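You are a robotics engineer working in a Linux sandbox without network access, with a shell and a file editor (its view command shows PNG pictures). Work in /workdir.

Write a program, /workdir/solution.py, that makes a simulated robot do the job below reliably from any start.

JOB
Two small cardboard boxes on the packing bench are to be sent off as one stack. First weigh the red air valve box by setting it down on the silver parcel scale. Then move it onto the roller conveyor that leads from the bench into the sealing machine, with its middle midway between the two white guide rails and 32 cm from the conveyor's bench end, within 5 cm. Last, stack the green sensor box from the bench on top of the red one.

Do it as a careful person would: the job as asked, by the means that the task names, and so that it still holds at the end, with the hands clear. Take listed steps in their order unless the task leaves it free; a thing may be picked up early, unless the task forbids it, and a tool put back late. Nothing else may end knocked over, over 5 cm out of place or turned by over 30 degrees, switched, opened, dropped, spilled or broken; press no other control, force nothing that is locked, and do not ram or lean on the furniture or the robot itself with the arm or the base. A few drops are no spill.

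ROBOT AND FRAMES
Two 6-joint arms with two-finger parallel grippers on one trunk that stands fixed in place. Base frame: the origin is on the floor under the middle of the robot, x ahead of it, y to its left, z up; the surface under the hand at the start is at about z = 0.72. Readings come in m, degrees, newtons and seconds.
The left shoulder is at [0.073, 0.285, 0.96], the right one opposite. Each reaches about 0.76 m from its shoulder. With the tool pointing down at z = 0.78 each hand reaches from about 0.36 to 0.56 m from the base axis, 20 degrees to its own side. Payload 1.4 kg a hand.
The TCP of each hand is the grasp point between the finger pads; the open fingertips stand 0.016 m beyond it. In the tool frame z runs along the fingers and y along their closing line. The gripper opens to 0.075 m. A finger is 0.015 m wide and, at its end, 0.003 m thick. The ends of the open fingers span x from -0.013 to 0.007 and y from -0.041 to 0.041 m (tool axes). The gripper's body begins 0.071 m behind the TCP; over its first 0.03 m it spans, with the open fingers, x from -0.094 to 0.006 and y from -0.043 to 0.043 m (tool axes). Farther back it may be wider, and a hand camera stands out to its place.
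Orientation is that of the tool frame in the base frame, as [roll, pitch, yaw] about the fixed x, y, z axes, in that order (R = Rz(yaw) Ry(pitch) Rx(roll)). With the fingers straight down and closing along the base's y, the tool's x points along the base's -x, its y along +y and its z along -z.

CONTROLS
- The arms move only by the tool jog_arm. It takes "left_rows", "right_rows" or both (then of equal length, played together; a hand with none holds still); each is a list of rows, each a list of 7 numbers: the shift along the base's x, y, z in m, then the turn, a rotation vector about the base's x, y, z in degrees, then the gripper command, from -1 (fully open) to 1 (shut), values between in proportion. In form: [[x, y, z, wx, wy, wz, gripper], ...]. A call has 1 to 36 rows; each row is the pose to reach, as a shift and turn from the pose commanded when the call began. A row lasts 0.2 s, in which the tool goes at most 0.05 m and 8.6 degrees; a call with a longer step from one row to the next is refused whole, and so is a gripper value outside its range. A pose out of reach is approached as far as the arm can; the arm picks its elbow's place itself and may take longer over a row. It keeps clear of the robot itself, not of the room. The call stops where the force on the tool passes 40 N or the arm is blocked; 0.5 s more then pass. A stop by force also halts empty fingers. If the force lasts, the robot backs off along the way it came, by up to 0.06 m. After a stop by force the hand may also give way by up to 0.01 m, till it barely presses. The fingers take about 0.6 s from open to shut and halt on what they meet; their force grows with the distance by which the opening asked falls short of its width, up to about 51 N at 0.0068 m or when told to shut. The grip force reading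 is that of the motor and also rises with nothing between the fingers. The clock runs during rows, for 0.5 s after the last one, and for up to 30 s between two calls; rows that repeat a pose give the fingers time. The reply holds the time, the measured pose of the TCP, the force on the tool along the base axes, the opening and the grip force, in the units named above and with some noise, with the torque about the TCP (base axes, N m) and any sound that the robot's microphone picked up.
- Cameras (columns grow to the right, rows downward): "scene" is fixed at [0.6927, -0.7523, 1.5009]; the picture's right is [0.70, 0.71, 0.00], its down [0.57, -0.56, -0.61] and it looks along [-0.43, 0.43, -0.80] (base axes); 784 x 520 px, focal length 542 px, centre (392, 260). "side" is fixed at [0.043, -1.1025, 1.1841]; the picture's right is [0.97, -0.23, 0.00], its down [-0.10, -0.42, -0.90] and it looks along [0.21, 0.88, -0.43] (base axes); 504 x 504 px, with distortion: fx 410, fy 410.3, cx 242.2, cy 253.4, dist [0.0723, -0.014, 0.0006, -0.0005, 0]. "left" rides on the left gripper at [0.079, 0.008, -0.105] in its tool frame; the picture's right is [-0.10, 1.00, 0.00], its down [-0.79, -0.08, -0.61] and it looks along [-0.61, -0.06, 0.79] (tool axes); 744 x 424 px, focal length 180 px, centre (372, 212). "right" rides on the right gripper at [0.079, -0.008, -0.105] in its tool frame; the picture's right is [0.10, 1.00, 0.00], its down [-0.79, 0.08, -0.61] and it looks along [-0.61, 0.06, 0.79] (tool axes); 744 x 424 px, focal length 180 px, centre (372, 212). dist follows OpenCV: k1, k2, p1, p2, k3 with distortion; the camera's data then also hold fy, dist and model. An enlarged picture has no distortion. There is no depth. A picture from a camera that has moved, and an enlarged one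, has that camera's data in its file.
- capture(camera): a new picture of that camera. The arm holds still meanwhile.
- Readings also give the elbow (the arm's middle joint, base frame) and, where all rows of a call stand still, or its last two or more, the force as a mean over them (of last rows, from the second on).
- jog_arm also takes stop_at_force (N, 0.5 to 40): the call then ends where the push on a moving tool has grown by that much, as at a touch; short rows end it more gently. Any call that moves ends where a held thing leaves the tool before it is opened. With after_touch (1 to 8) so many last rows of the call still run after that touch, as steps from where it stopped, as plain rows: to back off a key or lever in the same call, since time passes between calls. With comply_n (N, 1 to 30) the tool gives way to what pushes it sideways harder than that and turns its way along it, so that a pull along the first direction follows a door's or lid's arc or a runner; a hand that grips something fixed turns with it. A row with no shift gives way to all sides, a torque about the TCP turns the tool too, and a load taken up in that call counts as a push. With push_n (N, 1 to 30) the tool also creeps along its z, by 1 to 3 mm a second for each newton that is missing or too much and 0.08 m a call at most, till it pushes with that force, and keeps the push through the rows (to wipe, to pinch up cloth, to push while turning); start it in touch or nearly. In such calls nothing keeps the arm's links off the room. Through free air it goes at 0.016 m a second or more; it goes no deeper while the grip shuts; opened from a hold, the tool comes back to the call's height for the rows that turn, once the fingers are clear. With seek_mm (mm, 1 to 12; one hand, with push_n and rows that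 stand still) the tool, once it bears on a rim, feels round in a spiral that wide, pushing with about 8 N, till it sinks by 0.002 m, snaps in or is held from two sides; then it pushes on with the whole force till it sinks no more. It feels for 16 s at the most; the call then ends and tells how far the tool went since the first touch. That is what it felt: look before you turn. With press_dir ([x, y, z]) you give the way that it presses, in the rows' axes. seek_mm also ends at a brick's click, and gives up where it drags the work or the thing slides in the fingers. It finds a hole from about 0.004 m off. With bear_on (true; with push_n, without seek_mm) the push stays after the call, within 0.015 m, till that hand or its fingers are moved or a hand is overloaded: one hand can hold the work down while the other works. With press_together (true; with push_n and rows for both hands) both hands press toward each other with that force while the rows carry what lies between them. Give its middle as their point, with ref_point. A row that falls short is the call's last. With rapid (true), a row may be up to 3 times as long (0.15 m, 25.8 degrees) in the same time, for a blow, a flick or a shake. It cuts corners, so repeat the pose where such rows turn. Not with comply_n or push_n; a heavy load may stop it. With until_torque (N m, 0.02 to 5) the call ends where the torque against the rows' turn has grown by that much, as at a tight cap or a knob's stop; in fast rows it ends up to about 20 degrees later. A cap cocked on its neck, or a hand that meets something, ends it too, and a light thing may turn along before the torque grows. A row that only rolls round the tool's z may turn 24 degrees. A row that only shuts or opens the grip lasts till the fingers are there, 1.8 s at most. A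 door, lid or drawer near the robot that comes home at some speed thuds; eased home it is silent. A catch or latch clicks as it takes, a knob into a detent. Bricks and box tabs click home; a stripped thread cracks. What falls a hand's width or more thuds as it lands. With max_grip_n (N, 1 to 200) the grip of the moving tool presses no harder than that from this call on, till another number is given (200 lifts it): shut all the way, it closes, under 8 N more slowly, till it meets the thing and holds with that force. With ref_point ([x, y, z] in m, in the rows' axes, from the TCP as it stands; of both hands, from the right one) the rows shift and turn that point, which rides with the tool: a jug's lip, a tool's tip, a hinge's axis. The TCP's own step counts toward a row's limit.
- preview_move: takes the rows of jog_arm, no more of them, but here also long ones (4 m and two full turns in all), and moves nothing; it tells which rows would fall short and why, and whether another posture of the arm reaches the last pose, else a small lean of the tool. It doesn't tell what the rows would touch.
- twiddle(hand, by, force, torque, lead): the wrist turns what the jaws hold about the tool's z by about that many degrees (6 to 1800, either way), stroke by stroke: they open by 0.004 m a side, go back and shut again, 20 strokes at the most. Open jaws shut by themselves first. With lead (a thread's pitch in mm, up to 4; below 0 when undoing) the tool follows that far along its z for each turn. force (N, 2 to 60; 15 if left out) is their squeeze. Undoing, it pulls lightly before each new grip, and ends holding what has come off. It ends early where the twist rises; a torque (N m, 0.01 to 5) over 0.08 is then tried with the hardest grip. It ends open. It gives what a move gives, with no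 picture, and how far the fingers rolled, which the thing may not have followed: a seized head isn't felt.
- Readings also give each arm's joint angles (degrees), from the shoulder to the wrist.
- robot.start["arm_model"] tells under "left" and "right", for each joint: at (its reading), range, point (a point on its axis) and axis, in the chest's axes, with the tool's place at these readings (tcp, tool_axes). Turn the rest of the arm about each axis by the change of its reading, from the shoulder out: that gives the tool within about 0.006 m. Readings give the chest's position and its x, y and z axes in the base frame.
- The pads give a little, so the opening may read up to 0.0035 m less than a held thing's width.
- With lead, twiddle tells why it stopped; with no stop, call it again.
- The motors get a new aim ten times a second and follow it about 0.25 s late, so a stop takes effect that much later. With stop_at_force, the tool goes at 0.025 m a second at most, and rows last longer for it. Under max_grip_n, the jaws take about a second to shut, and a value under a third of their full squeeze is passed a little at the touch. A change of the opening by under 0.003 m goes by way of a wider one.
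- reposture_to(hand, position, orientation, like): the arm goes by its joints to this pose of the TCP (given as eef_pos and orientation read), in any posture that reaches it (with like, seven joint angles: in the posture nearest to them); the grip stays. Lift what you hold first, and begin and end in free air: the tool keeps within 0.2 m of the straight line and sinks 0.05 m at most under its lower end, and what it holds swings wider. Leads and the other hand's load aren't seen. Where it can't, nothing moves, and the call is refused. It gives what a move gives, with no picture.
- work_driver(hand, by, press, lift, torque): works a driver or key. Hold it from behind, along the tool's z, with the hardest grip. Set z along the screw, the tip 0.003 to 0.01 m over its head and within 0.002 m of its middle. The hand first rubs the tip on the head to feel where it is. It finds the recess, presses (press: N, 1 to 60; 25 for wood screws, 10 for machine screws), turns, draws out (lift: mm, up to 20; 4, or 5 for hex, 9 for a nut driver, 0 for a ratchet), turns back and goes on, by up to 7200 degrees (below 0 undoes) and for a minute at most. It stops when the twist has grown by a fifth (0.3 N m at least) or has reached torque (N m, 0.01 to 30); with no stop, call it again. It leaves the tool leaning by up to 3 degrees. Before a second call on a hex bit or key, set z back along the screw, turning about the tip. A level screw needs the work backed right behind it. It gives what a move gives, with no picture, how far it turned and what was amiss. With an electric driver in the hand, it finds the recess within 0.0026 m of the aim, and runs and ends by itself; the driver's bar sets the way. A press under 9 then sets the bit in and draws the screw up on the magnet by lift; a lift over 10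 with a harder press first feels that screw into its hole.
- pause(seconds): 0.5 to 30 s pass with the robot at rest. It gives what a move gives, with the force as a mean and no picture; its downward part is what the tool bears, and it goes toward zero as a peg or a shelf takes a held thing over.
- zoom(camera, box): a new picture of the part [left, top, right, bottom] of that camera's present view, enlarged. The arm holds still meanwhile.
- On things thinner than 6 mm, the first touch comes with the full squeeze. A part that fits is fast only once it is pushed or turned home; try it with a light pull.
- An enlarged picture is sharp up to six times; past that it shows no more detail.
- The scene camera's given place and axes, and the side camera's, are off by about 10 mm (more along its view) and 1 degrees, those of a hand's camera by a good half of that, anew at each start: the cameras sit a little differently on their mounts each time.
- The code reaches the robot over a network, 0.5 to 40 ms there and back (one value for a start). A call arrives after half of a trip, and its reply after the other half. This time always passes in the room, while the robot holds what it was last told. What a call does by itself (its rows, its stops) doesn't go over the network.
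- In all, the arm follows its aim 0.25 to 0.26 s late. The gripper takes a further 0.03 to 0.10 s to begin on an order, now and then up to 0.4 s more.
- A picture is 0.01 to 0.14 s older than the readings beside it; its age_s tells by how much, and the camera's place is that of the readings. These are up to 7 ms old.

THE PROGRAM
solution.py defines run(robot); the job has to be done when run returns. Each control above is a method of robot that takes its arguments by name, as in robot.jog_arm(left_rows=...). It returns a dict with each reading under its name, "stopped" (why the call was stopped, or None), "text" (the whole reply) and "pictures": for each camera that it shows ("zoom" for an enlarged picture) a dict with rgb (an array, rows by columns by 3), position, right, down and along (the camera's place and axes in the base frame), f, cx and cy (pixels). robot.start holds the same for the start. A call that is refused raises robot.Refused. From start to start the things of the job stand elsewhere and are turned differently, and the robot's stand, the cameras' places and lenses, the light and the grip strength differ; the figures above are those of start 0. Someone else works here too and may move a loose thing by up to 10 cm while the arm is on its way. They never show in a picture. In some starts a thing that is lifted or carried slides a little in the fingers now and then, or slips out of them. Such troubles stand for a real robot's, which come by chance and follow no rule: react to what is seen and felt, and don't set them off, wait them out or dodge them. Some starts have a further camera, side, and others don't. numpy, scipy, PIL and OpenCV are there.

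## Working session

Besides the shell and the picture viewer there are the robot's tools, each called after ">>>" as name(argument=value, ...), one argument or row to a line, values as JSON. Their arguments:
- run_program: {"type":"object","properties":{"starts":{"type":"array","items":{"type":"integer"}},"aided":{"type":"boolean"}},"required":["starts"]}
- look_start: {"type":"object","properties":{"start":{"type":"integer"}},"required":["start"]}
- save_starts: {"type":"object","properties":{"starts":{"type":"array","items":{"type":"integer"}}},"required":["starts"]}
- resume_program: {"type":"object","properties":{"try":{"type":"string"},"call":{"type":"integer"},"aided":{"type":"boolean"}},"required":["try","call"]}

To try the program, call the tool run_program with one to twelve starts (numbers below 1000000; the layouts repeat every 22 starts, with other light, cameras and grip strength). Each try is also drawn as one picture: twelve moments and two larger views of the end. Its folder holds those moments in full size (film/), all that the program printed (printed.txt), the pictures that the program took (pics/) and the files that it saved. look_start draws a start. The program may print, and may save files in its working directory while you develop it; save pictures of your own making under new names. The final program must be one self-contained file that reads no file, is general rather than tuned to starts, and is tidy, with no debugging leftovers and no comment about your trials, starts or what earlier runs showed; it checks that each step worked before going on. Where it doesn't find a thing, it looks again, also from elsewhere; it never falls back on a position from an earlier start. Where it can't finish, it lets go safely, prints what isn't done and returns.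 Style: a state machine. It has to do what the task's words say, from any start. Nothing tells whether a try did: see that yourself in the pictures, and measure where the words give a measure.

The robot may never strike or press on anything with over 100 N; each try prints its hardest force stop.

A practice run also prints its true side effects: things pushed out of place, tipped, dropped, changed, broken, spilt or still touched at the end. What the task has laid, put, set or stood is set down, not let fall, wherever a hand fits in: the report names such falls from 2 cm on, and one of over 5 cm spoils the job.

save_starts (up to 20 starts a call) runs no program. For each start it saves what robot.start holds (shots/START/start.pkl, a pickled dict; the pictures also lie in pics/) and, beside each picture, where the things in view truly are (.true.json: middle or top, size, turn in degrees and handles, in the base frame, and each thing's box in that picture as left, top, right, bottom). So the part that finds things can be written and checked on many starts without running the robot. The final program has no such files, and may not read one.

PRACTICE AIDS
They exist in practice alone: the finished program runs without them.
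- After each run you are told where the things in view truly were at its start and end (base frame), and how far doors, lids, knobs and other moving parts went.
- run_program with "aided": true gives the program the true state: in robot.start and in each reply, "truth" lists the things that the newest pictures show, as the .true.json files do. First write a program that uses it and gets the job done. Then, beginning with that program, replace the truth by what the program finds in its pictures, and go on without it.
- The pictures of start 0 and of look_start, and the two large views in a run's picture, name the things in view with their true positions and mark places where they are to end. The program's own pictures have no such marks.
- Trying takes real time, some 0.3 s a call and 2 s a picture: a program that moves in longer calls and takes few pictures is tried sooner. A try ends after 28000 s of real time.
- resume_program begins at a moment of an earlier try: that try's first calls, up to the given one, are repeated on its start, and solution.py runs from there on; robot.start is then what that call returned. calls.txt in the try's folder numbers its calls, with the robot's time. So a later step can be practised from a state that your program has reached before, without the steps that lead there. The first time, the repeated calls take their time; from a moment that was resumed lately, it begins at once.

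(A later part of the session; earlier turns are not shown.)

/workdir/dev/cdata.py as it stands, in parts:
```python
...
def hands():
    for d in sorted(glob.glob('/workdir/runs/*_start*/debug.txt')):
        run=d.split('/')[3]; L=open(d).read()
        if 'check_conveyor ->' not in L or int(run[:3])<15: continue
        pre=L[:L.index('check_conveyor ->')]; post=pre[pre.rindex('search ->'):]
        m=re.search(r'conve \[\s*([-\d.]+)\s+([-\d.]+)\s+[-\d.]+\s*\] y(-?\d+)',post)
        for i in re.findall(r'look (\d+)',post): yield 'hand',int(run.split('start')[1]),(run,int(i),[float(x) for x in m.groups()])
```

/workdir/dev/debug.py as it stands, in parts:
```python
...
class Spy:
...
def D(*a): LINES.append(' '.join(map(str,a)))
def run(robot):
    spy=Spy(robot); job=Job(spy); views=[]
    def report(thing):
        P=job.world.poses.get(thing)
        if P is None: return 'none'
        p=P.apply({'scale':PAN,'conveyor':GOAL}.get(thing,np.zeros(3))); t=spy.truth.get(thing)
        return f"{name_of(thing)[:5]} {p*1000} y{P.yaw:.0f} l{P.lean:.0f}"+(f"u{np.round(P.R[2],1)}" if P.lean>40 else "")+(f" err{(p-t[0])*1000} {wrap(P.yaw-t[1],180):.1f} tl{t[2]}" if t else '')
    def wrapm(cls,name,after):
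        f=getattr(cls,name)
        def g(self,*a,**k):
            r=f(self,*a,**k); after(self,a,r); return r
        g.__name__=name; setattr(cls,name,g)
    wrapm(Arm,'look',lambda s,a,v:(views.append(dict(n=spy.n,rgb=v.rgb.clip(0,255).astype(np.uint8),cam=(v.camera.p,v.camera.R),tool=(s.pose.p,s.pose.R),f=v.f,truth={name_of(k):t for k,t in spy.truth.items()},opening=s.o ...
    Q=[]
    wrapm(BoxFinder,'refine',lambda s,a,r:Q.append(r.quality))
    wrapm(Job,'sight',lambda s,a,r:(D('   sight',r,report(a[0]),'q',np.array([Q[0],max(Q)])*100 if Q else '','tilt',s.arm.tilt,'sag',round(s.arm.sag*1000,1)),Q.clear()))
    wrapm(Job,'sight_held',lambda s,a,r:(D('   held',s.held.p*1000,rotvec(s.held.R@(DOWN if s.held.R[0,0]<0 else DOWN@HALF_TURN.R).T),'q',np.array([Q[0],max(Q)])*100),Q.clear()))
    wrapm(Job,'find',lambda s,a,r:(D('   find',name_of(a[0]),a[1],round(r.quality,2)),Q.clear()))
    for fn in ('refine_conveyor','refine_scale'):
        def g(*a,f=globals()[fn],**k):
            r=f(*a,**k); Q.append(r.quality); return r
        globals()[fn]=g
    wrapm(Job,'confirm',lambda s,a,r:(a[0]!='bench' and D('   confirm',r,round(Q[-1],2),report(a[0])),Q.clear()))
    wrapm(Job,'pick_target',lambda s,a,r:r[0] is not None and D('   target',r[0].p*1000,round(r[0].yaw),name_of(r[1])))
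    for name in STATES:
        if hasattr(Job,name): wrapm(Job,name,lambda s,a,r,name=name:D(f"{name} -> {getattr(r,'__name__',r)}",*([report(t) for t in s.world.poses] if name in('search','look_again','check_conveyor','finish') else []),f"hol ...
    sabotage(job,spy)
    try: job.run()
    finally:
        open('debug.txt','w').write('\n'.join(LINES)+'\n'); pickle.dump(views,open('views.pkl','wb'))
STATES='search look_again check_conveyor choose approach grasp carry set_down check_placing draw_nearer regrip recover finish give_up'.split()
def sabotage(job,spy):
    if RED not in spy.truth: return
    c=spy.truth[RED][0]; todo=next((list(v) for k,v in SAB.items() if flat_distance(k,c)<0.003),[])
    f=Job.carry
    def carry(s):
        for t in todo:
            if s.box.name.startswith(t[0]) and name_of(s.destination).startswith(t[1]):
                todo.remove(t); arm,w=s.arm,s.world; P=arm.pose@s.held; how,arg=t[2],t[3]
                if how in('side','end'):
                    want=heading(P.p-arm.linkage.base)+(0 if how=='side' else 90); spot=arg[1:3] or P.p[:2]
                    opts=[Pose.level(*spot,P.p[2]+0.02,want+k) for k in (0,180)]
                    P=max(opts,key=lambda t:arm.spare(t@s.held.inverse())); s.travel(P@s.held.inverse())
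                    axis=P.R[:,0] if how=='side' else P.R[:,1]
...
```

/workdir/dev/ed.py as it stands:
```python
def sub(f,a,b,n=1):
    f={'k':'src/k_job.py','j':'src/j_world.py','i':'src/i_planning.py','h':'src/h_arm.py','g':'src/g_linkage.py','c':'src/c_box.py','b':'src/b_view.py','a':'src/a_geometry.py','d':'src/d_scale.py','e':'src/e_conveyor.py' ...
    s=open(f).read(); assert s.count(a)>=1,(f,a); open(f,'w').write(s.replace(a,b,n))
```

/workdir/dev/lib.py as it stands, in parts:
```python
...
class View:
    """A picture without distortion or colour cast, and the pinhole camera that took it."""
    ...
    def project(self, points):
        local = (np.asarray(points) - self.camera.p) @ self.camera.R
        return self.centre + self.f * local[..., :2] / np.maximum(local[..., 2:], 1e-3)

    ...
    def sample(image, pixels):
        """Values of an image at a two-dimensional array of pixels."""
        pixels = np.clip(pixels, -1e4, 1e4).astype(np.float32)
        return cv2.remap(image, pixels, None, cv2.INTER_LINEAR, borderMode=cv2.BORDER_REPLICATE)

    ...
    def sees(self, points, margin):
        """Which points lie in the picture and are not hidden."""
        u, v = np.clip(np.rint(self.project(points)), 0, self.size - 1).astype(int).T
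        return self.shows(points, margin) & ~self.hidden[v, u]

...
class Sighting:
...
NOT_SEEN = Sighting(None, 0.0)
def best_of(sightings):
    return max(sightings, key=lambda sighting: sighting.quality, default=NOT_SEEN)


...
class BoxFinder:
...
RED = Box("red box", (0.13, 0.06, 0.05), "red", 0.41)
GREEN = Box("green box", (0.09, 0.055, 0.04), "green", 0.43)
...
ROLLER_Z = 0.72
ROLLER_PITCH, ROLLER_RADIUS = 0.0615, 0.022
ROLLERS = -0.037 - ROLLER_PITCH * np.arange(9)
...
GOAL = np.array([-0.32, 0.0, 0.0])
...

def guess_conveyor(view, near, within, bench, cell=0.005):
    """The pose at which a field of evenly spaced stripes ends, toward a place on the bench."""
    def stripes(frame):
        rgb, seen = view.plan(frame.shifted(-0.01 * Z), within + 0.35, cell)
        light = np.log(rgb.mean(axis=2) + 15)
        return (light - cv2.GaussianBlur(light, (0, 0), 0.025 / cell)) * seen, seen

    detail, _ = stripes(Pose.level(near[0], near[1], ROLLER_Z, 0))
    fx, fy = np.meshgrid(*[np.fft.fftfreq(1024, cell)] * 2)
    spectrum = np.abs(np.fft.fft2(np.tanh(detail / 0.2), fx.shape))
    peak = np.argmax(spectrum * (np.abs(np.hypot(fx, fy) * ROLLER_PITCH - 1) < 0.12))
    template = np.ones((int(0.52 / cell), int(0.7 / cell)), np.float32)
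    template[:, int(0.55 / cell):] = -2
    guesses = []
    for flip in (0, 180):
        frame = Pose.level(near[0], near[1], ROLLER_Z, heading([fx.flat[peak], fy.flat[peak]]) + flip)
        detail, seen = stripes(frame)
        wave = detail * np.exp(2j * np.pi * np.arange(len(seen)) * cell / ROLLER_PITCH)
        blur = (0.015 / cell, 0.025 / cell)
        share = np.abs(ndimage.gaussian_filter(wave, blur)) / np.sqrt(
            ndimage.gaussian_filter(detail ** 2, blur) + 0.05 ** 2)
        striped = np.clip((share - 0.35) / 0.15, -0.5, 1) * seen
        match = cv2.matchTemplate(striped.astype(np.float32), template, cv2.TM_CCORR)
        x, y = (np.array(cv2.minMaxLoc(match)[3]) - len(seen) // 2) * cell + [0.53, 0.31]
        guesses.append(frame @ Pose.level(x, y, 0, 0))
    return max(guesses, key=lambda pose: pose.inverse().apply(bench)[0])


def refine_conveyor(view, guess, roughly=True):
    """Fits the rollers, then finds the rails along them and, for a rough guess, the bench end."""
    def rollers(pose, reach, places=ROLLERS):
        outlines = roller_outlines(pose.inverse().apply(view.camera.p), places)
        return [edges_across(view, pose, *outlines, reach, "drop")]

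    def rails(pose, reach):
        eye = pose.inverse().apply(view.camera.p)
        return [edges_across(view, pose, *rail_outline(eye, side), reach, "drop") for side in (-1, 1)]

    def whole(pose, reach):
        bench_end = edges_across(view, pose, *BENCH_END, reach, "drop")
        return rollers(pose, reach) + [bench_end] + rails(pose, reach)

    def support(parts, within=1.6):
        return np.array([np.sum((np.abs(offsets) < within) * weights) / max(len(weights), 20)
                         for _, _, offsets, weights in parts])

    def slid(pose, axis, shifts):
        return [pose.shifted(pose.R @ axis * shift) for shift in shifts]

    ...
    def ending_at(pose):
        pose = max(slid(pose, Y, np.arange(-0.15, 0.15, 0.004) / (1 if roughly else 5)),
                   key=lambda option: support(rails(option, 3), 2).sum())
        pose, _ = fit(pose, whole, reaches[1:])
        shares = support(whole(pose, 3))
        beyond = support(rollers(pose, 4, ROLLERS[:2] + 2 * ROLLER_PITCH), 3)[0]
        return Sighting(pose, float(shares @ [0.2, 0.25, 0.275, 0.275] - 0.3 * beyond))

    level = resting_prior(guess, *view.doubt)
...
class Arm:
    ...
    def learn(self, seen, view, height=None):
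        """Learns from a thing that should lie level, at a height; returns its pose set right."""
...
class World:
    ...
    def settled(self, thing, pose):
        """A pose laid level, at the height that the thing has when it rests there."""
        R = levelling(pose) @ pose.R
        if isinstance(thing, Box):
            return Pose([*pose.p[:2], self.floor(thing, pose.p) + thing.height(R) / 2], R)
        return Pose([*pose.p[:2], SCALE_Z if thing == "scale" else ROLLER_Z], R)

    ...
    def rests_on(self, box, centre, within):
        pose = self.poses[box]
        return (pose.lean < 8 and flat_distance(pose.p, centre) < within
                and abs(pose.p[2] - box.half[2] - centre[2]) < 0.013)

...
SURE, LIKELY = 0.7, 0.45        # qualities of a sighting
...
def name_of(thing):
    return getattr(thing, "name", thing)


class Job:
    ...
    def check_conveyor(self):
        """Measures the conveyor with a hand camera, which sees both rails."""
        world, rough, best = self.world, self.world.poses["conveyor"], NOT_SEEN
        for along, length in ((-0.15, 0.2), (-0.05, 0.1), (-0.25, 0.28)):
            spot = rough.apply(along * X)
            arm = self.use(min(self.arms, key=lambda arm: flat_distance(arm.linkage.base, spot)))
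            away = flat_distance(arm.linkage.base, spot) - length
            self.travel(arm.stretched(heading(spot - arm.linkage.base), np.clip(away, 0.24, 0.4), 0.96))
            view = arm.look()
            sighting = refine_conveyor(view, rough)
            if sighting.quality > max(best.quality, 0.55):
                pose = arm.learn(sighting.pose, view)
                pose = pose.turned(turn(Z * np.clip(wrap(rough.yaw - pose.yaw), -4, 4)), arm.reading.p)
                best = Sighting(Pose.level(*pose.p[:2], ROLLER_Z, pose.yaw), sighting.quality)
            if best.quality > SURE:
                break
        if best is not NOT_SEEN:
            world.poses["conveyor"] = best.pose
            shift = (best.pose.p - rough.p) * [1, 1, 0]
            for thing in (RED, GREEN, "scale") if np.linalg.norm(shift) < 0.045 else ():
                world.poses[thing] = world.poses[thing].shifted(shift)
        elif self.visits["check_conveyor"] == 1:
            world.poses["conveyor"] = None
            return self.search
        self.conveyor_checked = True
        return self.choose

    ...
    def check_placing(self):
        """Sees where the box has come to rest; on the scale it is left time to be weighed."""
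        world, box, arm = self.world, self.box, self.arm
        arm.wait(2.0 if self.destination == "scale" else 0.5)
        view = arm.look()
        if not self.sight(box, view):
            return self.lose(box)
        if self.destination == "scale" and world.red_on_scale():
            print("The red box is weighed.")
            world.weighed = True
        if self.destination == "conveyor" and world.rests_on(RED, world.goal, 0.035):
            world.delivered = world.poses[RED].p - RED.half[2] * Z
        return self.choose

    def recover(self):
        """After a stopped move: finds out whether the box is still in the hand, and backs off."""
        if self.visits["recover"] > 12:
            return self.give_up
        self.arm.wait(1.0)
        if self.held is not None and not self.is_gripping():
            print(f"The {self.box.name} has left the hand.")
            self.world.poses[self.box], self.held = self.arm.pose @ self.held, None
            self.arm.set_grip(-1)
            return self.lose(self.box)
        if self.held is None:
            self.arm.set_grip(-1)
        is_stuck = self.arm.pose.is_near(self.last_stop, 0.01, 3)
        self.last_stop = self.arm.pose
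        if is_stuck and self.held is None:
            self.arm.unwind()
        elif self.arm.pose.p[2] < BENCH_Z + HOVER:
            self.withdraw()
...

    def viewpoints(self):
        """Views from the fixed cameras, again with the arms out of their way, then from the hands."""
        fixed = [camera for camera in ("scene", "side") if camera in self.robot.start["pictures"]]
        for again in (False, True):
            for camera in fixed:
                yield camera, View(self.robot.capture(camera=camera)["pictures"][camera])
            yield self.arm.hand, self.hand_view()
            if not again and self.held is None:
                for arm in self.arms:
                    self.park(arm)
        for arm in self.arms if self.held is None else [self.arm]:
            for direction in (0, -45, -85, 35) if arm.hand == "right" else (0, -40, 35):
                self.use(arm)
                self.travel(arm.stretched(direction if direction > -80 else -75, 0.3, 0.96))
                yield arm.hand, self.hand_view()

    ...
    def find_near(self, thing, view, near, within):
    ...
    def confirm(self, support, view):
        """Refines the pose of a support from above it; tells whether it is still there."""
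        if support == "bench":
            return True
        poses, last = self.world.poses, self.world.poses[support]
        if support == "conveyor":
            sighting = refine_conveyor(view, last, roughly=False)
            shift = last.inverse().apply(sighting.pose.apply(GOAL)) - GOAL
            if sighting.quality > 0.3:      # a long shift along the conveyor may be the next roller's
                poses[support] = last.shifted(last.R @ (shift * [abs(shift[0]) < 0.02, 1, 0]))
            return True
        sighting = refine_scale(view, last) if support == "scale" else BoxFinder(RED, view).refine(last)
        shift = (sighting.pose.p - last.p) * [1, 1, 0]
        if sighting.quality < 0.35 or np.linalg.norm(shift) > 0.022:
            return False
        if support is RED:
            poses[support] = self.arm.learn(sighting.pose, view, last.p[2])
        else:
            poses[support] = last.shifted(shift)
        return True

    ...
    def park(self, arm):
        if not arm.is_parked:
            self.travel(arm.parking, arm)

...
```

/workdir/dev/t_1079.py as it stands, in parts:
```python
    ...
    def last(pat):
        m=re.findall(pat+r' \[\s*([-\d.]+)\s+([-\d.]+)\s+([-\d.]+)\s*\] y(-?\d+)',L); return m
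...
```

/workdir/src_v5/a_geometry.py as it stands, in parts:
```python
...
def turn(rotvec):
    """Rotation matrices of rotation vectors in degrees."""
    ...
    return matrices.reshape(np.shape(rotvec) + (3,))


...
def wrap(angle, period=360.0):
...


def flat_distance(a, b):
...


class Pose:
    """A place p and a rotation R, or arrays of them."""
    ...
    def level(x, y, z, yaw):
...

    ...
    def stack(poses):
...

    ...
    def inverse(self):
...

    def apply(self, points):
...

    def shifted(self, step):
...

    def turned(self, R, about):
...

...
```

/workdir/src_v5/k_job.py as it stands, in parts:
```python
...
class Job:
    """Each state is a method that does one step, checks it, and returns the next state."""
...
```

```bash
cd /workdir; cat > dev/p_conv.py <<'EOF'
import sys; sys.path.insert(0,'dev')
from ed import sub
sub('e','''def guess_conveyor(''','''def groove(view, pose):
    """How clearly, from 0 to 1, a dark groove runs across the conveyor at a pose's origin."""
    x, y = np.meshgrid(np.linspace(-0.046, 0.034, 41), np.linspace(-0.17, 0.17, 35))
    lines = pose.apply(np.stack([x, y, np.full_like(x, -0.006)], axis=-1))
    seen = view.sees(lines.reshape(-1, 3), 2).reshape(x.shape).all(axis=1)
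    if seen.sum() < 6:
        return 0.0
    light = np.log(View.sample(view.grey, view.project(lines))[seen] + 15)
    banks = np.minimum(light[:, :20].max(axis=1), light[:, 21:].max(axis=1))
    return np.clip((np.percentile(banks - light[:, 12:29].min(axis=1), 15) - 0.1) / 0.4, 0, 1)


def guess_conveyor(''')
sub('e','''        shares = support(whole(pose, 3))
        beyond = support(rollers(pose, 4, ROLLERS[:2] + 2 * ROLLER_PITCH), 3)[0]
        return Sighting(pose, float(shares @ [0.2, 0.25, 0.275, 0.275] - 0.3 * beyond))
''','''        quality = support(whole(pose, 3)) @ [0.2, 0.25, 0.275, 0.275]
        quality -= 0.3 * support(rollers(pose, 4, ROLLERS[:2] + 2 * ROLLER_PITCH), 3)[0]
        if roughly:     # the last groove lies at the bench end
            at_end, beyond = (groove(view, place) for place in slid(pose, X, (0, ROLLER_PITCH)))
            quality -= 0.1 * (1 - at_end) + 0.4 * beyond
        return Sighting(pose, float(quality))
''')
sub('k','''        """Measures the conveyor with a hand camera, which sees both rails."""
        world, rough, best = self.world, self.world.poses["conveyor"], NOT_SEEN
''','''        """Measures the conveyor with a hand camera, until two views agree on where it begins."""
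        world, rough, best = self.world, self.world.poses["conveyor"], NOT_SEEN
        ends = [rough.p]
''')
sub('k','''            if sighting.quality > max(best.quality, 0.55):
                pose = arm.learn(sighting.pose, view)
                pose = pose.turned(turn(Z * np.clip(wrap(rough.yaw - pose.yaw), -4, 4)), arm.reading.p)
                best = Sighting(Pose.level(*pose.p[:2], ROLLER_Z, pose.yaw), sighting.quality)
            if best.quality > SURE:
                break
        if best is not NOT_SEEN:
            world.poses["conveyor"] = best.pose
            shift = (best.pose.p - rough.p) * [1, 1, 0]
            for thing in (RED, GREEN, "scale") if np.linalg.norm(shift) < 0.045 else ():
                world.poses[thing] = world.poses[thing].shifted(shift)
''','''            if sighting.quality > 0.55:
                pose = arm.learn(sighting.pose, view)
                pose = pose.turned(turn(Z * np.clip(wrap(rough.yaw - pose.yaw), -4, 4)), arm.reading.p)
                pose = Pose.level(*pose.p[:2], ROLLER_Z, pose.yaw)
                is_alone = np.abs(pose.inverse().apply(ends)[:, 0]).min() > ROLLER_PITCH / 2
                best = best_of([best, Sighting(pose, sighting.quality - 0.3 * is_alone)])
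                ends.append(pose.p)
            if best.quality > SURE:
                break
        if best is not NOT_SEEN:
            world.poses["conveyor"] = best.pose
            shift = (best.pose.p - rough.p) * [1, 1, 0]
            if not self.conveyor_checked and np.linalg.norm(shift) < 0.045:
                for thing in (RED, GREEN, "scale"):     # they were found by the same fixed camera
                    world.poses[thing] = world.poses[thing].shifted(shift)
''')
sub('k','''        if self.destination == "conveyor" and world.rests_on(RED, world.goal, 0.035):
            world.delivered = world.poses[RED].p - RED.half[2] * Z
        return self.choose
''','''        if self.destination == "conveyor" and world.rests_on(RED, world.goal, 0.035):
            return self.check_delivery
        return self.choose

    def check_delivery(self):
        """Measures the red box's place again, in a fixed camera's picture of it and the conveyor."""
        world, place = self.world, self.world.poses[RED].p
        self.park(self.arm)
        world.delivered = place - RED.half[2] * Z
        for _, view in self.fixed_views() if self.visits["check_delivery"] < 3 else ():
            red = self.find_near(RED, view, place, 0.06)
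            conveyor = refine_conveyor(view, world.poses["conveyor"])
            if min(red.quality, conveyor.quality) < 0.6:
                continue
            if flat_distance(red.pose.p, conveyor.pose.apply(GOAL)) < 0.035:
                break
            world.delivered = None
            world.poses["conveyor"] = world.settled("conveyor", conveyor.pose.shifted(place - red.pose.p))
            return self.check_conveyor
        return self.choose
''')
sub('k','''    def viewpoints(self):
        """Views from the fixed cameras, again with the arms out of their way, then from the hands."""
        fixed = [camera for camera in ("scene", "side") if camera in self.robot.start["pictures"]]
        for again in (False, True):
            for camera in fixed:
                yield camera, View(self.robot.capture(camera=camera)["pictures"][camera])
''','''    def fixed_views(self):
        for camera in ("scene", "side"):
            if camera in self.robot.start["pictures"]:
                yield camera, View(self.robot.capture(camera=camera)["pictures"][camera])

    def viewpoints(self):
        """Views from the fixed cameras, again with the arms out of their way, then from the hands."""
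        for again in (False, True):
            yield from self.fixed_views()
''')
sub('k','''            if sighting.quality > 0.3:      # a long shift along the conveyor may be the next roller's
                poses[support] = last.shifted(last.R @ (shift * [abs(shift[0]) < 0.02, 1, 0]))
''','''            if sighting.quality > 0.3:      # a long shift comes from the wrong roller or rail edge
                poses[support] = last.shifted(last.R @ (shift * (np.abs(shift) < [0.02, 0.025, 0])))
''')
sub('dbg',"check_placing draw_nearer","check_placing check_delivery draw_nearer")
sub('dbg',"if name in('search','look_again','check_conveyor','finish')","if name in('search','look_again','check_conveyor','finish')")
sub('dbg','''    wrapm(Job,'confirm',''','''    def rc(*a,f=globals()['refine_conveyor'],**k):
        r=f(*a,**k)
        if not k: D('   conv q',round(r.quality,2),r.pose.apply(GOAL)*1000,round(r.pose.yaw,1))
        return r
    globals()['refine_conveyor']=rc
    wrapm(Job,'find_near',lambda s,a,r:r.pose is not None and D('   near',name_of(a[0])[:5],round(r.quality,2),r.pose.p*1000))
    wrapm(Job,'confirm',''')
EOF
python dev/p_conv.py; python dev/mksab.py; sh dev/build.sh debug; awk 'length>104' dev/lib.py; cat src/a_geometry.py | sed -n 1,124p
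```

```text
            world.poses["conveyor"] = world.settled("conveyor", conveyor.pose.shifted(place - red.pose.p))
"""Weigh the red box, set it on the conveyor and stack the green box on it.

The program is a state machine (class Job).  Fixed cameras give a first idea of where things
are; every grasp and every placing is then aimed with the camera of the hand that does it.
Lengths are in metres and angles in degrees, in the base frame unless said otherwise.
"""
import itertools
from collections import Counter
from dataclasses import dataclass

import cv2
import numpy as np
from scipy import ndimage
from scipy.spatial.transform import Rotation

X, Y, Z = np.eye(3)
BENCH_Z = 0.722


# ------------------------------------------------------------------------------------ geometry

def unit(v):
    return np.asarray(v, float) / np.linalg.norm(v)


def turn(rotvec):
    """Rotation matrices of rotation vectors in degrees."""
    matrices = Rotation.from_rotvec(np.reshape(rotvec, (-1, 3)), degrees=True).as_matrix()
    return matrices.reshape(np.shape(rotvec) + (3,))


def rotated(R, v):
    return (R @ v[..., None])[..., 0]


def rotvec(R):
    return Rotation.from_matrix(R).as_rotvec(degrees=True)


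def angle_between(a, b):
    return np.degrees(np.arccos(np.clip(unit(a) @ unit(b), -1, 1)))


def shortest_turn(a, b):
    """The smallest rotation that takes direction a to direction b."""
    axis = np.cross(a, b)
    if np.linalg.norm(axis) < 1e-9:
        return np.eye(3)
    return turn(unit(axis) * angle_between(a, b))


def heading(v):
    v = np.asarray(v)
    return np.degrees(np.arctan2(v[..., 1], v[..., 0]))


def wrap(angle, period=360.0):
    return (angle + period / 2) % period - period / 2


def flat_distance(a, b):
    return float(np.hypot(a[0] - b[0], a[1] - b[1]))


class Pose:
    """A place p and a rotation R, or arrays of them."""

    def __init__(self, p, R):
        self.p, self.R = np.array(p, float), np.array(R, float)

    @staticmethod
    def level(x, y, z, yaw):
        return Pose([x, y, z], turn(Z * yaw))

    @staticmethod
    def stack(poses):
        return Pose([pose.p for pose in poses], [pose.R for pose in poses])

    def __getitem__(self, index):
        return Pose(self.p[index], self.R[index])

    def __matmul__(self, other):
        return Pose(self.p + rotated(self.R, other.p), self.R @ other.R)

    def inverse(self):
        return Pose(-self.R.T @ self.p, self.R.T)

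    def apply(self, points):
        spread = self.p[..., None, :] if self.p.ndim > 1 else self.p
        return np.asarray(points) @ np.swapaxes(self.R, -1, -2) + spread

    def shifted(self, step):
        return Pose(self.p + step, self.R)

    def turned(self, R, about):
        return Pose(about + R @ (self.p - about), R @ self.R)

    @property
    def yaw(self):
        return heading(self.R[..., 0])

    @property
    def lean(self):
        return angle_between(self.R[:, 2], Z)

    def is_near(self, other, length, angle):
        return (np.linalg.norm(self.p - other.p) < length
                and np.linalg.norm(rotvec(self.R @ other.R.T)) < angle)


HOME = Pose.level(0, 0, 0, 0)
HALF_TURN = Pose.level(0, 0, 0, 180)


def levelling(pose):
    """The smallest rotation that stands one of a pose's axes upright."""
    return shortest_turn(max(np.vstack([pose.R.T, -pose.R.T]), key=lambda axis: axis[2]), Z)


def rectangle(centre, half_a, half_b):
    centre, a, b = (np.asarray(v, float) for v in (centre, half_a, half_b))
    return np.array([centre - a - b, centre + a - b, centre + a + b, centre - a + b])
```

```bash
cd /workdir; cat dev/mksab.py dev/build.sh dev/sab.py; python - <<'EOF'
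import sys; sys.path.insert(0,'dev')
from ed import sub
sub('k','''            world.delivered = None
            world.poses["conveyor"] = world.settled("conveyor", conveyor.pose.shifted(place - red.pose.p))
''','''            seen = conveyor.pose.shifted(place - red.pose.p)
            world.poses["conveyor"], world.delivered = world.settled("conveyor", seen), None
''')
EOF
sh dev/build.sh debug; awk 'length>104' dev/lib.py
```

```text
# usage: python dev/mksab.py layout:box:dest:how[:arg] ...   (writes dev/sab.py: test drops for the debug build)
import sys; sys.path.insert(0,'dev')
from common import truth
T={}
for a in sys.argv[1:]:
    s,box,dest,how,*arg=a.split(':'); c=truth(int(s))['red']['centre']
    T.setdefault((round(c[0],3),round(c[1],3)),[]).append((box,dest,how,[float(x) for x in arg]))
open('dev/sab.py','w').write(f'SAB={T!r}\n')
cd /workdir; cat src/[a-y]_*.py > dev/lib.py
if [ "$1" = final ]; then cp dev/lib.py solution.py; elif [ "$1" = debug ]; then cat dev/lib.py dev/debug.py dev/sab.py > solution.py; fi
SAB={}
```

>>> run_program(
  starts=[1104,1105,1045,1047],
)

```text
start 1104: the program ran to its end; ended at 155 s after 120 calls; force stops 0; side effects: none; picture: runs/033_start1104/film.png
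truly, at the start (base frame, m): parts pack middle [0.417, -0.289, 0.747], turned 93.0 degrees; parcel scale pan top [0.423, -0.5, 0.74], turned 90.0 degrees; infeed conveyor top [0.025, -0.536, 0.72], turned 90.0 degrees; parts pack middle [0.548, -0.278, 0.742], turned 168.0 degrees; measuring jug middle [0.45, 0.18, 0.794], turned 70.0 degrees; parcel scale middle [0.441, -0.5, 0.731], turned 90.0 degrees; second infeed roller middle [0.247, -0.568, 0.698], turned to 0.0 degrees (shut 0.0, open 360.0); first infeed roller middle [0.308, -0.568, 0.698], turned to 0.0 degrees (shut 0.0, open 360.0); parcel scale tare button middle [0.527, -0.445, 0.741], slid to -0.0 (shut 0.0, open 0.002); third infeed roller middle [0.185, -0.568, 0.698], turned to 0.0 degrees (shut 0.0, open 360.0); fourth infeed roller middle [0.124, -0.568, 0.698], turned to 0.0 degrees (shut 0.0, open 360.0); fifth infeed roller middle [0.062, -0.568, 0.698], turned to 0.0 degrees (shut 0.0, open 360.0)
truly, at the end (base frame, m): parts pack middle [0.031, -0.543, 0.745], turned -3.0 degrees; parcel scale pan top [0.423, -0.5, 0.74], turned 90.0 degrees; infeed conveyor top [0.025, -0.536, 0.72], turned 90.0 degrees; parts pack middle [0.031, -0.548, 0.79], turned -3.0 degrees; pen pot middle [0.43, 0.59, 0.771], turned 90.0 degrees; measuring jug middle [0.45, 0.18, 0.794], turned 70.0 degrees; parcel scale middle [0.441, -0.5, 0.731], turned 90.0 degrees; spray bottle trigger middle [0.595, 0.558, 0.947], turned to -0.0 degrees (shut 0.0, open 20.0); parcel scale tare button middle [0.527, -0.445, 0.741], slid to -0.0 (shut 0.0, open 0.002); first infeed roller middle [0.308, -0.568, 0.698], turned to 0.0 degrees (shut 0.0, open 360.0); second infeed roller middle [0.247, -0.568, 0.698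], turned to 0.0 degrees (shut 0.0, open 360.0); third infeed roller middle [0.185, -0.568, 0.698], turned to 0.0 degrees (shut 0.0, open 360.0); fourth infeed roller middle [0.124, -0.568, 0.698], turned to 0.0 degrees (shut 0.0, open 360.0); spray bottle middle [0.63, 0.57, 0.857], turned 20.0 degrees
truly, parts that move: second infeed roller turns from 0 (shut) to 360 (open) degrees: 0 at the start, 0 to 0 on the way, 0 at the end; first infeed roller turns from 0 (shut) to 360 (open) degrees: 0 at the start, 0 to 0 on the way, 0 at the end; parcel scale tare button slides from 0 (shut) to 2 (open) mm: -0 at the start, -0 to -0 on the way, -0 at the end; third infeed roller turns from 0 (shut) to 360 (open) degrees: 0 at the start, 0 to 0 on the way, 0 at the end; fourth infeed roller turns from 0 (shut) to 360 (open) degrees: 0 at the start, 0 to 0 on the way, 0 at the end; fifth infeed roller turns from 0 (shut) to 360 (open) degrees: 0 at the start, 0 to 0 on the way, -0 at the end; spray bottle trigger turns from 0 (shut) to 20 (open) degrees: -0 at the start, -0 to -0 on the way, -0 at the end; sixth infeed roller turns from 0 (shut) to 360 (open) degrees: 0 at the start, 0 to 0 on the way, -0 at the end
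The red box is weighed.
Done: the red box is weighed and lies on the conveyor, with the green box on top.

start 1105: the program ran to its end; ended at 117 s after 87 calls; force stops 0; side effects: none; picture: runs/033_start1105/film.png
truly, at the start (base frame, m): parts pack middle [0.383, 0.222, 0.747], turned -16.0 degrees; parcel scale pan top [0.569, 0.312, 0.74], turned 180.0 degrees; infeed conveyor top [0.536, -0.125, 0.72], turned 180.0 degrees; parts pack middle [0.314, 0.389, 0.742], turned -97.0 degrees; plain side flap of box a-twelve middle [0.125, 0.66, 1.025], turned to -5.0 degrees (shut 90.0, open -10.0); parcel scale tare button middle [0.514, 0.416, 0.741], slid to -0.0 (shut 0.0, open 0.002); third infeed roller middle [0.568, 0.035, 0.698], turned to 0.0 degrees (shut 0.0, open 360.0); fourth infeed roller middle [0.568, -0.027, 0.698], turned to 0.0 degrees (shut 0.0, open 360.0); sealed parcel middle [0.53, 0.6, 0.772], turned -177.0 degrees; second infeed roller middle [0.568, 0.096, 0.698], turned to 0.0 degrees (shut 0.0, open 360.0); fifth infeed roller middle [0.568, -0.088, 0.698], turned to 0.0 degrees (shut 0.0, open 360.0); parcel scale middle [0.569, 0.33, 0.731], turned 180.0 degrees; first infeed roller middle [0.568, 0.158, 0.698], turned to 0.0 degrees (shut 0.0, open 360.0); sixth infeed roller middle [0.568, -0.15, 0.698], turned to 0.0 degrees (shut 0.0, open 360.0); far end flap of box a-twelve middle [0.363, 0.823, 1.023], turned to -3.0 degrees (shut 90.0, open -10.0); seventh infeed roller middle [0.568, -0.211, 0.698], turned to 0.0 degrees (shut 0.0, open 360.0)
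truly, at the end (base frame, m): parts pack middle [0.538, -0.124, 0.745], turned 110.0 degrees; parcel scale pan top [0.569, 0.312, 0.74], turned 180.0 degrees; infeed conveyor top [0.536, -0.125, 0.72], turned 180.0 degrees; parts pack middle [0.539, -0.122, 0.79], turned 111.0 degrees; plain side flap of box a-twelve middle [0.125, 0.66, 1.025], turned to -5.0 degrees (shut 90.0, open -10.0); flap kicker middle [0.527, -0.512, 1.141], turned to -0.0 degrees (shut 0.0, open 92.0); parcel scale tare button middle [0.514, 0.416, 0.741], slid to -0.0 (shut 0.0, open 0.002); sealed parcel middle [0.53, 0.6, 0.772], turned -177.0 degrees; near end flap of the unmarked box middle [0.536, -0.607, 0.949], turned to 86.7 degrees (shut 90.0, open -10.0); eighth infeed roller middle [0.568, -0.272, 0.698], turned to 0.0 degrees (shut 0.0, open 360.0); ninth infeed roller middle [0.568, -0.334, 0.698], turned to 0.0 degrees (shut 0.0, open 360.0); seventh infeed roller middle [0.568, -0.211, 0.698], turned to 0.0 degrees (shut 0.0, open 360.0); tenth infeed roller middle [0.568, -0.395, 0.698], turned to 0.0 degrees (shut 0.0, open 360.0); far end flap of box a-twelve middle [0.363, 0.823, 1.023], turned to -3.0 degrees (shut 90.0, open -10.0); parcel scale middle [0.569, 0.33, 0.731], turned 180.0 degrees; sixth infeed roller middle [0.568, -0.15, 0.698], turned to 0.0 degrees (shut 0.0, open 360.0)
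truly, parts that move: plain side flap of box a-twelve turns from 90 (shut) to -10 (open) degrees: -5 at the start, -5 to -5 on the way, -5 at the end; parcel scale tare button slides from 0 (shut) to 2 (open) mm: -0 at the start, -0 to -0 on the way, -0 at the end; third infeed roller turns from 0 (shut) to 360 (open) degrees: 0 at the start, 0 to 0 on the way, 0 at the end; fourth infeed roller turns from 0 (shut) to 360 (open) degrees: 0 at the start, 0 to 0 on the way, 0 at the end; second infeed roller turns from 0 (shut) to 360 (open) degrees: 0 at the start, 0 to 0 on the way, 0 at the end; fifth infeed roller turns from 0 (shut) to 360 (open) degrees: 0 at the start, 0 to 0 on the way, -0 at the end; first infeed roller turns from 0 (shut) to 360 (open) degrees: 0 at the start, 0 to 0 on the way, 0 at the end; sixth infeed roller turns from 0 (shut) to 360 (open) degrees: 0 at the start, 0 to 0 on the way, 0 at the end
The red box is weighed.
Done: the red box is weighed and lies on the conveyor, with the green box on top.

start 1045: the program ran to its end; ended at 117 s after 88 calls; force stops 0; side effects: none; picture: runs/033_start1045/film.png
truly, at the start (base frame, m): parts pack middle [0.381, -0.22, 0.747], turned 98.0 degrees; parcel scale pan top [0.426, -0.5, 0.74], turned 90.0 degrees; infeed conveyor top [0.025, -0.536, 0.72], turned 90.0 degrees; parts pack middle [0.542, -0.262, 0.742], turned 35.0 degrees; measuring jug middle [0.45, 0.18, 0.794], turned 70.0 degrees; parcel scale middle [0.444, -0.5, 0.731], turned 90.0 degrees; parcel scale tare button middle [0.53, -0.445, 0.741], slid to -0.0 (shut 0.0, open 0.002); second infeed roller middle [0.247, -0.568, 0.698], turned to 0.0 degrees (shut 0.0, open 360.0); first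 infeed roller middle [0.308, -0.568, 0.698], turned to 0.0 degrees (shut 0.0, open 360.0); third infeed roller middle [0.185, -0.568, 0.698], turned to 0.0 degrees (shut 0.0, open 360.0); fourth infeed roller middle [0.124, -0.568, 0.698], turned to 0.0 degrees (shut 0.0, open 360.0)
truly, at the end (base frame, m): parts pack middle [0.033, -0.545, 0.745], turned -1.0 degrees; parcel scale pan top [0.426, -0.5, 0.74], turned 90.0 degrees; parts pack middle [0.031, -0.549, 0.79], turned 0.0 degrees; pen pot middle [0.43, 0.59, 0.771], turned 90.0 degrees; measuring jug middle [0.45, 0.18, 0.794], turned 70.0 degrees; parcel scale middle [0.444, -0.5, 0.731], turned 90.0 degrees; spray bottle trigger middle [0.595, 0.558, 0.947], turned to -0.0 degrees (shut 0.0, open 20.0); parcel scale tare button middle [0.53, -0.445, 0.741], slid to -0.0 (shut 0.0, open 0.002); second infeed roller middle [0.247, -0.568, 0.698], turned to 0.0 degrees (shut 0.0, open 360.0); first infeed roller middle [0.308, -0.568, 0.698], turned to 0.0 degrees (shut 0.0, open 360.0); third infeed roller middle [0.185, -0.568, 0.698], turned to 0.0 degrees (shut 0.0, open 360.0); fourth infeed roller middle [0.124, -0.568, 0.698], turned to 0.0 degrees (shut 0.0, open 360.0)
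truly, parts that move: parcel scale tare button slides from 0 (shut) to 2 (open) mm: -0 at the start, -0 to -0 on the way, -0 at the end; second infeed roller turns from 0 (shut) to 360 (open) degrees: 0 at the start, 0 to 0 on the way, 0 at the end; first infeed roller turns from 0 (shut) to 360 (open) degrees: 0 at the start, 0 to 0 on the way, 0 at the end; third infeed roller turns from 0 (shut) to 360 (open) degrees: 0 at the start, 0 to 0 on the way, 0 at the end; fourth infeed roller turns from 0 (shut) to 360 (open) degrees: 0 at the start, 0 to 0 on the way, 0 at the end; spray bottle trigger turns from 0 (shut) to 20 (open) degrees: -0 at the start, -0 to -0 on the way, -0 at the end; fifth infeed roller turns from 0 (shut) to 360 (open) degrees: 0 at the start, 0 to 0 on the way, 0 at the end; sixth infeed roller turns from 0 (shut) to 360 (open) degrees: 0 at the start, 0 to 0 on the way, 0 at the end
The red box is weighed.
Done: the red box is weighed and lies on the conveyor, with the green box on top.

start 1047: the program ran to its end; ended at 179 s after 145 calls; force stops 0; side effects: none; picture: runs/033_start1047/film.png
truly, at the start (base frame, m): parts pack middle [0.448, 0.175, 0.747], turned -29.0 degrees; parcel scale pan top [0.684, 0.048, 0.74], turned 135.0 degrees; infeed conveyor top [0.362, -0.326, 0.72], turned 135.0 degrees; parts pack middle [0.564, 0.247, 0.742], turned -133.0 degrees; third infeed roller middle [0.497, -0.235, 0.698], turned to 0.0 degrees (shut 0.0, open 360.0); fourth infeed roller middle [0.454, -0.279, 0.698], turned to 0.0 degrees (shut 0.0, open 360.0); second infeed roller middle [0.541, -0.192, 0.698], turned to 0.0 degrees (shut 0.0, open 360.0); fifth infeed roller middle [0.41, -0.322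, 0.698], turned to 0.0 degrees (shut 0.0, open 360.0); first infeed roller middle [0.584, -0.148, 0.698], turned to 0.0 degrees (shut 0.0, open 360.0); measuring jug middle [0.192, 0.521, 0.794], turned 148.0 degrees; sixth infeed roller middle [0.367, -0.366, 0.698], turned to 0.0 degrees (shut 0.0, open 360.0); seventh infeed roller middle [0.323, -0.409, 0.698], turned to 0.0 degrees (shut 0.0, open 360.0); parcel scale tare button middle [0.719, 0.161, 0.741], slid to -0.0 (shut 0.0, open 0.002); parcel scale middle [0.697, 0.061, 0.731], turned 135.0 degrees; plain side flap of box a-twelve middle [0.626, 0.52, 1.025], turned to -5.0 degrees (shut 90.0, open -10.0); eighth infeed roller middle [0.28, -0.453, 0.698], turned to 0.0 degrees (shut 0.0, open 360.0)
truly, at the end (base frame, m): parts pack middle [0.375, -0.319, 0.745], turned 46.0 degrees; parcel scale pan top [0.684, 0.048, 0.74], turned 135.0 degrees; infeed conveyor top [0.362, -0.326, 0.72], turned 135.0 degrees; parts pack middle [0.377, -0.322, 0.79], turned -134.0 degrees; measuring jug middle [0.192, 0.521, 0.794], turned 148.0 degrees; sixth infeed roller middle [0.367, -0.366, 0.698], turned to 0.0 degrees (shut 0.0, open 360.0); seventh infeed roller middle [0.323, -0.409, 0.698], turned to 0.0 degrees (shut 0.0, open 360.0); fifth infeed roller middle [0.41, -0.322, 0.698], turned to -0.1 degrees (shut 0.0, open 360.0); eighth infeed roller middle [0.28, -0.453, 0.698], turned to 0.0 degrees (shut 0.0, open 360.0); fourth infeed roller middle [0.454, -0.279, 0.698], turned to 0.0 degrees (shut 0.0, open 360.0); ninth infeed roller middle [0.236, -0.496, 0.698], turned to 0.0 degrees (shut 0.0, open 360.0); third infeed roller middle [0.497, -0.235, 0.698], turned to 0.0 degrees (shut 0.0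, open 360.0); tenth infeed roller middle [0.193, -0.54, 0.698], turned to 0.0 degrees (shut 0.0, open 360.0); plain side flap of box a-twelve middle [0.626, 0.52, 1.025], turned to -5.0 degrees (shut 90.0, open -10.0); second infeed roller middle [0.541, -0.192, 0.698], turned to 0.0 degrees (shut 0.0, open 360.0); eleventh infeed roller middle [0.15, -0.583, 0.698], turned to 0.0 degrees (shut 0.0, open 360.0)
truly, parts that move: third infeed roller turns from 0 (shut) to 360 (open) degrees: 0 at the start, 0 to 0 on the way, 0 at the end; fourth infeed roller turns from 0 (shut) to 360 (open) degrees: 0 at the start, 0 to 0 on the way, 0 at the end; second infeed roller turns from 0 (shut) to 360 (open) degrees: 0 at the start, 0 to 0 on the way, 0 at the end; fifth infeed roller turns from 0 (shut) to 360 (open) degrees: 0 at the start, -0.1 to 0 on the way, -0.1 at the end; first infeed roller turns from 0 (shut) to 360 (open) degrees: 0 at the start, 0 to 0 on the way, 0 at the end; sixth infeed roller turns from 0 (shut) to 360 (open) degrees: 0 at the start, 0 to 0 on the way, 0 at the end; seventh infeed roller turns from 0 (shut) to 360 (open) degrees: 0 at the start, 0 to 0 on the way, 0 at the end; parcel scale tare button slides from 0 (shut) to 2 (open) mm: -0 at the start, -0 to -0 on the way, -0 at the end
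The red box is weighed.
Done: the red box is weighed and lies on the conveyor, with the green box on top.
```

```bash
cd /workdir; ls runs | tail -8; for s in 1104 1105 1045 1047; do echo == $s; grep -n "conv q\|check_conveyor\|check_delivery\|confirm.*conve\|^search" -B1 runs/033_start$s/debug.txt | grep -v "jog\|look\|^--" | sed 's/  */ /g' | cut -c1-170; done
```

```text
030_start1109
030_start1110
031_start1104
031_start1105
033_start1045
033_start1047
033_start1104
033_start1105
== 1104
6- find scale scene 0.95
7: conv q 0.74 [ 29.4 -526. 712.4] -0.6
8- find conveyor scene 0.74
9:search -> check_conveyor red b [ 418.9 -285.3 747. ] y93 l0 green [ 546.8 -277.1 742. ] y167 l0 scale [ 421.4 -495. 740. ] y-0 l0 conve [ 29.4 -525.9 720. ] y-1 l0 
13: conv q 0.89 [ 16.2 -568.9 727.8] 1.7
14:check_conveyor -> choose red b [ 406.7 -307.5 747. ] y93 l0 green [ 534.6 -299.3 742. ] y167 l0 scale [ 409.1 -517.2 740. ] y-0 l0 conve [ 17.1 -548.2 720. ] y-1 l0 
90- held [-0.6 -0.3 -0.2] [-0.7 0.4 -0.3] q [99. 99.]
91: confirm True 0.37 conve [ 1.6 -555.5 720. ] y-1 l0
95- held [-0.5 -0.4 0.1] [-0.5 0.6 -0.3] q [98.4 98.4]
96: confirm True 0.4 conve [ 1.2 -554.5 720. ] y-1 l0
106- sight True red b [ 8. -558. 745.] y-1 l0 q [98.1 98.1] tilt [2.5 1.2 0. ] sag 6.6
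107:check_placing -> check_delivery 
110- near red b 0.86 [ 35.2 -532.8 740.3]
111: conv q 0.74 [ 29.2 -525.9 712.3] -0.7
112:check_delivery -> choose 
== 1105
6- find scale scene 0.92
7: conv q 0.93 [527.1 -97.6 707.8] 89.7
8- find conveyor scene 0.93
9:search -> check_conveyor red b [375.2 249.1 747. ] y-15 l0 green [306.3 416.1 742. ] y-96 l0 scale [560.5 338.6 740. ] y90 l0 conve [527.2 -97.7 720. ] y90 l0 
13: conv q 0.7 [ 522.9 -122.7 711.3] 89.5
16: conv q 0.9 [ 533.9 -124.6 721.1] 89.8
17:check_conveyor -> choose red b [381.6 222. 747. ] y-15 l0 green [312.7 389. 742. ] y-96 l0 scale [566.9 311.6 740. ] y90 l0 conve [ 533.5 -124.8 720. ] y90 l0 
80- held [-1.1 0.5 -3.6] [ 0.2 50.7 -0.1] q [90. 90.]
81: confirm True 0.6 conve [ 541.4 -125.1 720. ] y90 l0
90- sight True red b [ 544.4 -119.6 745. ] y110 l0 q [97.9 97.9] tilt [ 1. -1.8 0. ] sag -2.8
91:check_placing -> check_delivery 
93- near red b 0.97 [531.9 -91.2 743.1]
94: conv q 0.97 [527. -97.9 707.5] 89.7
95:check_delivery -> choose 
== 1045
6- find scale scene 0.96
7: conv q 0.41 [ 19.7 -468.4 712.7] 0.1
8- find conveyor scene 0.41
9: conv q 0.39 [ 13.8 -523.1 733.6] 0.3
12: conv q 0.87 [ 43.3 -531.4 705.5] 0.8
13- find conveyor right 0.87
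14:search -> check_conveyor red b [ 374.7 -221.2 747. ] y98 l0 green [ 533.8 -265. 742. ] y35 l0 scale [ 419. -499.3 740. ] y1 l0 conve [ 43.1 -531.4 720. ] y1 l0 
18: conv q 0.94 [ 31.1 -561.1 719.2] 1.1
19:check_conveyor -> choose red b [ 353.3 -242. 747. ] y98 l0 green [ 512.4 -285.8 742. ] y35 l0 scale [ 397.6 -520.1 740. ] y1 l0 conve [ 21.7 -552.2 720. ] y1 l0 
91- held [ 1.2 0.3 -1. ] [-0. 0.5 0.1] q [98.9 98.9]
92: confirm True 0.35 conve [ 14. -561.3 720. ] y1 l0
102- sight True red b [ 21.2 -565.8 745. ] y1 l0 q [98.6 98.6] tilt [0.3 2.1 0. ] sag 8.4
103:check_placing -> check_delivery 
105- near red b 0.95 [ 28.5 -539.4 739.1]
106: conv q 0.45 [ 19.9 -532.2 713. ] -0.3
107- near red b 0.98 [ 33.1 -541.3 766.5]
108: conv q 0.37 [ 13.4 -522.7 733.3] 0.3
109:check_delivery -> choose 
== 1047
6- find scale scene 0.9
7: conv q 0.25 [ 421.4 -268.6 725.9] 45.7
8- find conveyor scene 0.25
9: conv q 0.69 [ 365.7 -325.3 714.8] 45.7
10- find conveyor side 0.69
11:search -> check_conveyor red b [464.9 185.6 747. ] y-28 l0 green [583.5 261.1 742. ] y-133 l0 scale [710.9 60.3 740. ] y45 l0 conve [ 365.6 -325.3 720. ] y46 l0 
15: conv q 0.86 [ 370.9 -335.8 727.1] 45.2
16:check_conveyor -> choose red b [466. 186.7 747. ] y-28 l0 green [584.5 262.3 742. ] y-133 l0 scale [711.9 61.5 740. ] y45 l0 conve [ 366.6 -324.1 720. ] y46 l0 
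137- held [-4.7 0.5 0.2] [-0.4 38. -0.2] q [98.7 98.7]
138: confirm True 0.29 conve [ 366.6 -324.1 720. ] y46 l0
146- sight True red b [ 371.2 -324.8 745. ] y45 l0 q [99.6 99.6] tilt [2.5 0.5 0. ] sag -1.0
147:check_placing -> check_delivery 
149- near red b 0.98 [ 397.2 -318.5 747.9]
150: conv q 0.36 [ 378.5 -312.9 726.1] 45.5
151- near red b 0.99 [ 381.6 -322.2 742.4]
152: conv q 0.69 [ 365.6 -325.2 714.8] 45.6
153:check_delivery -> choose 
```

```bash
cd /workdir; python - <<'EOF'
import sys; sys.path.insert(0,'dev')
from ed import sub
sub('dbg','''    f=Job.carry
''','''    for t in [t for t in todo if t[0]=='conv']:
        todo.remove(t); fc=Job.check_conveyor
        def check_conveyor(s,t=t):
            first=not s.conveyor_checked; r=fc(s)
            if first and s.conveyor_checked:
                P=s.world.poses['conveyor']; s.world.poses['conveyor']=P.shifted(P.R@[*t[3],0]); D('SABOTAGE',t)
            return r
        Job.check_conveyor=check_conveyor
    f=Job.carry
''')
EOF
python dev/mksab.py 5:conv:-:-:-0.0615:0 4:conv:-:-:0:-0.05 3:conv:-:-:0.0615:0 14:conv:-:-:0:0.055; sh dev/build.sh debug; cat dev/sab.py
```

```text
SAB={(0.383, 0.222): [('conv', '-', '-', [-0.0615, 0.0])], (0.417, -0.289): [('conv', '-', '-', [0.0, -0.05])], (0.444, 0.148): [('conv', '-', '-', [0.0615, 0.0])], (0.414, -0.224): [('conv', '-', '-', [0.0, 0.055])]}
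```

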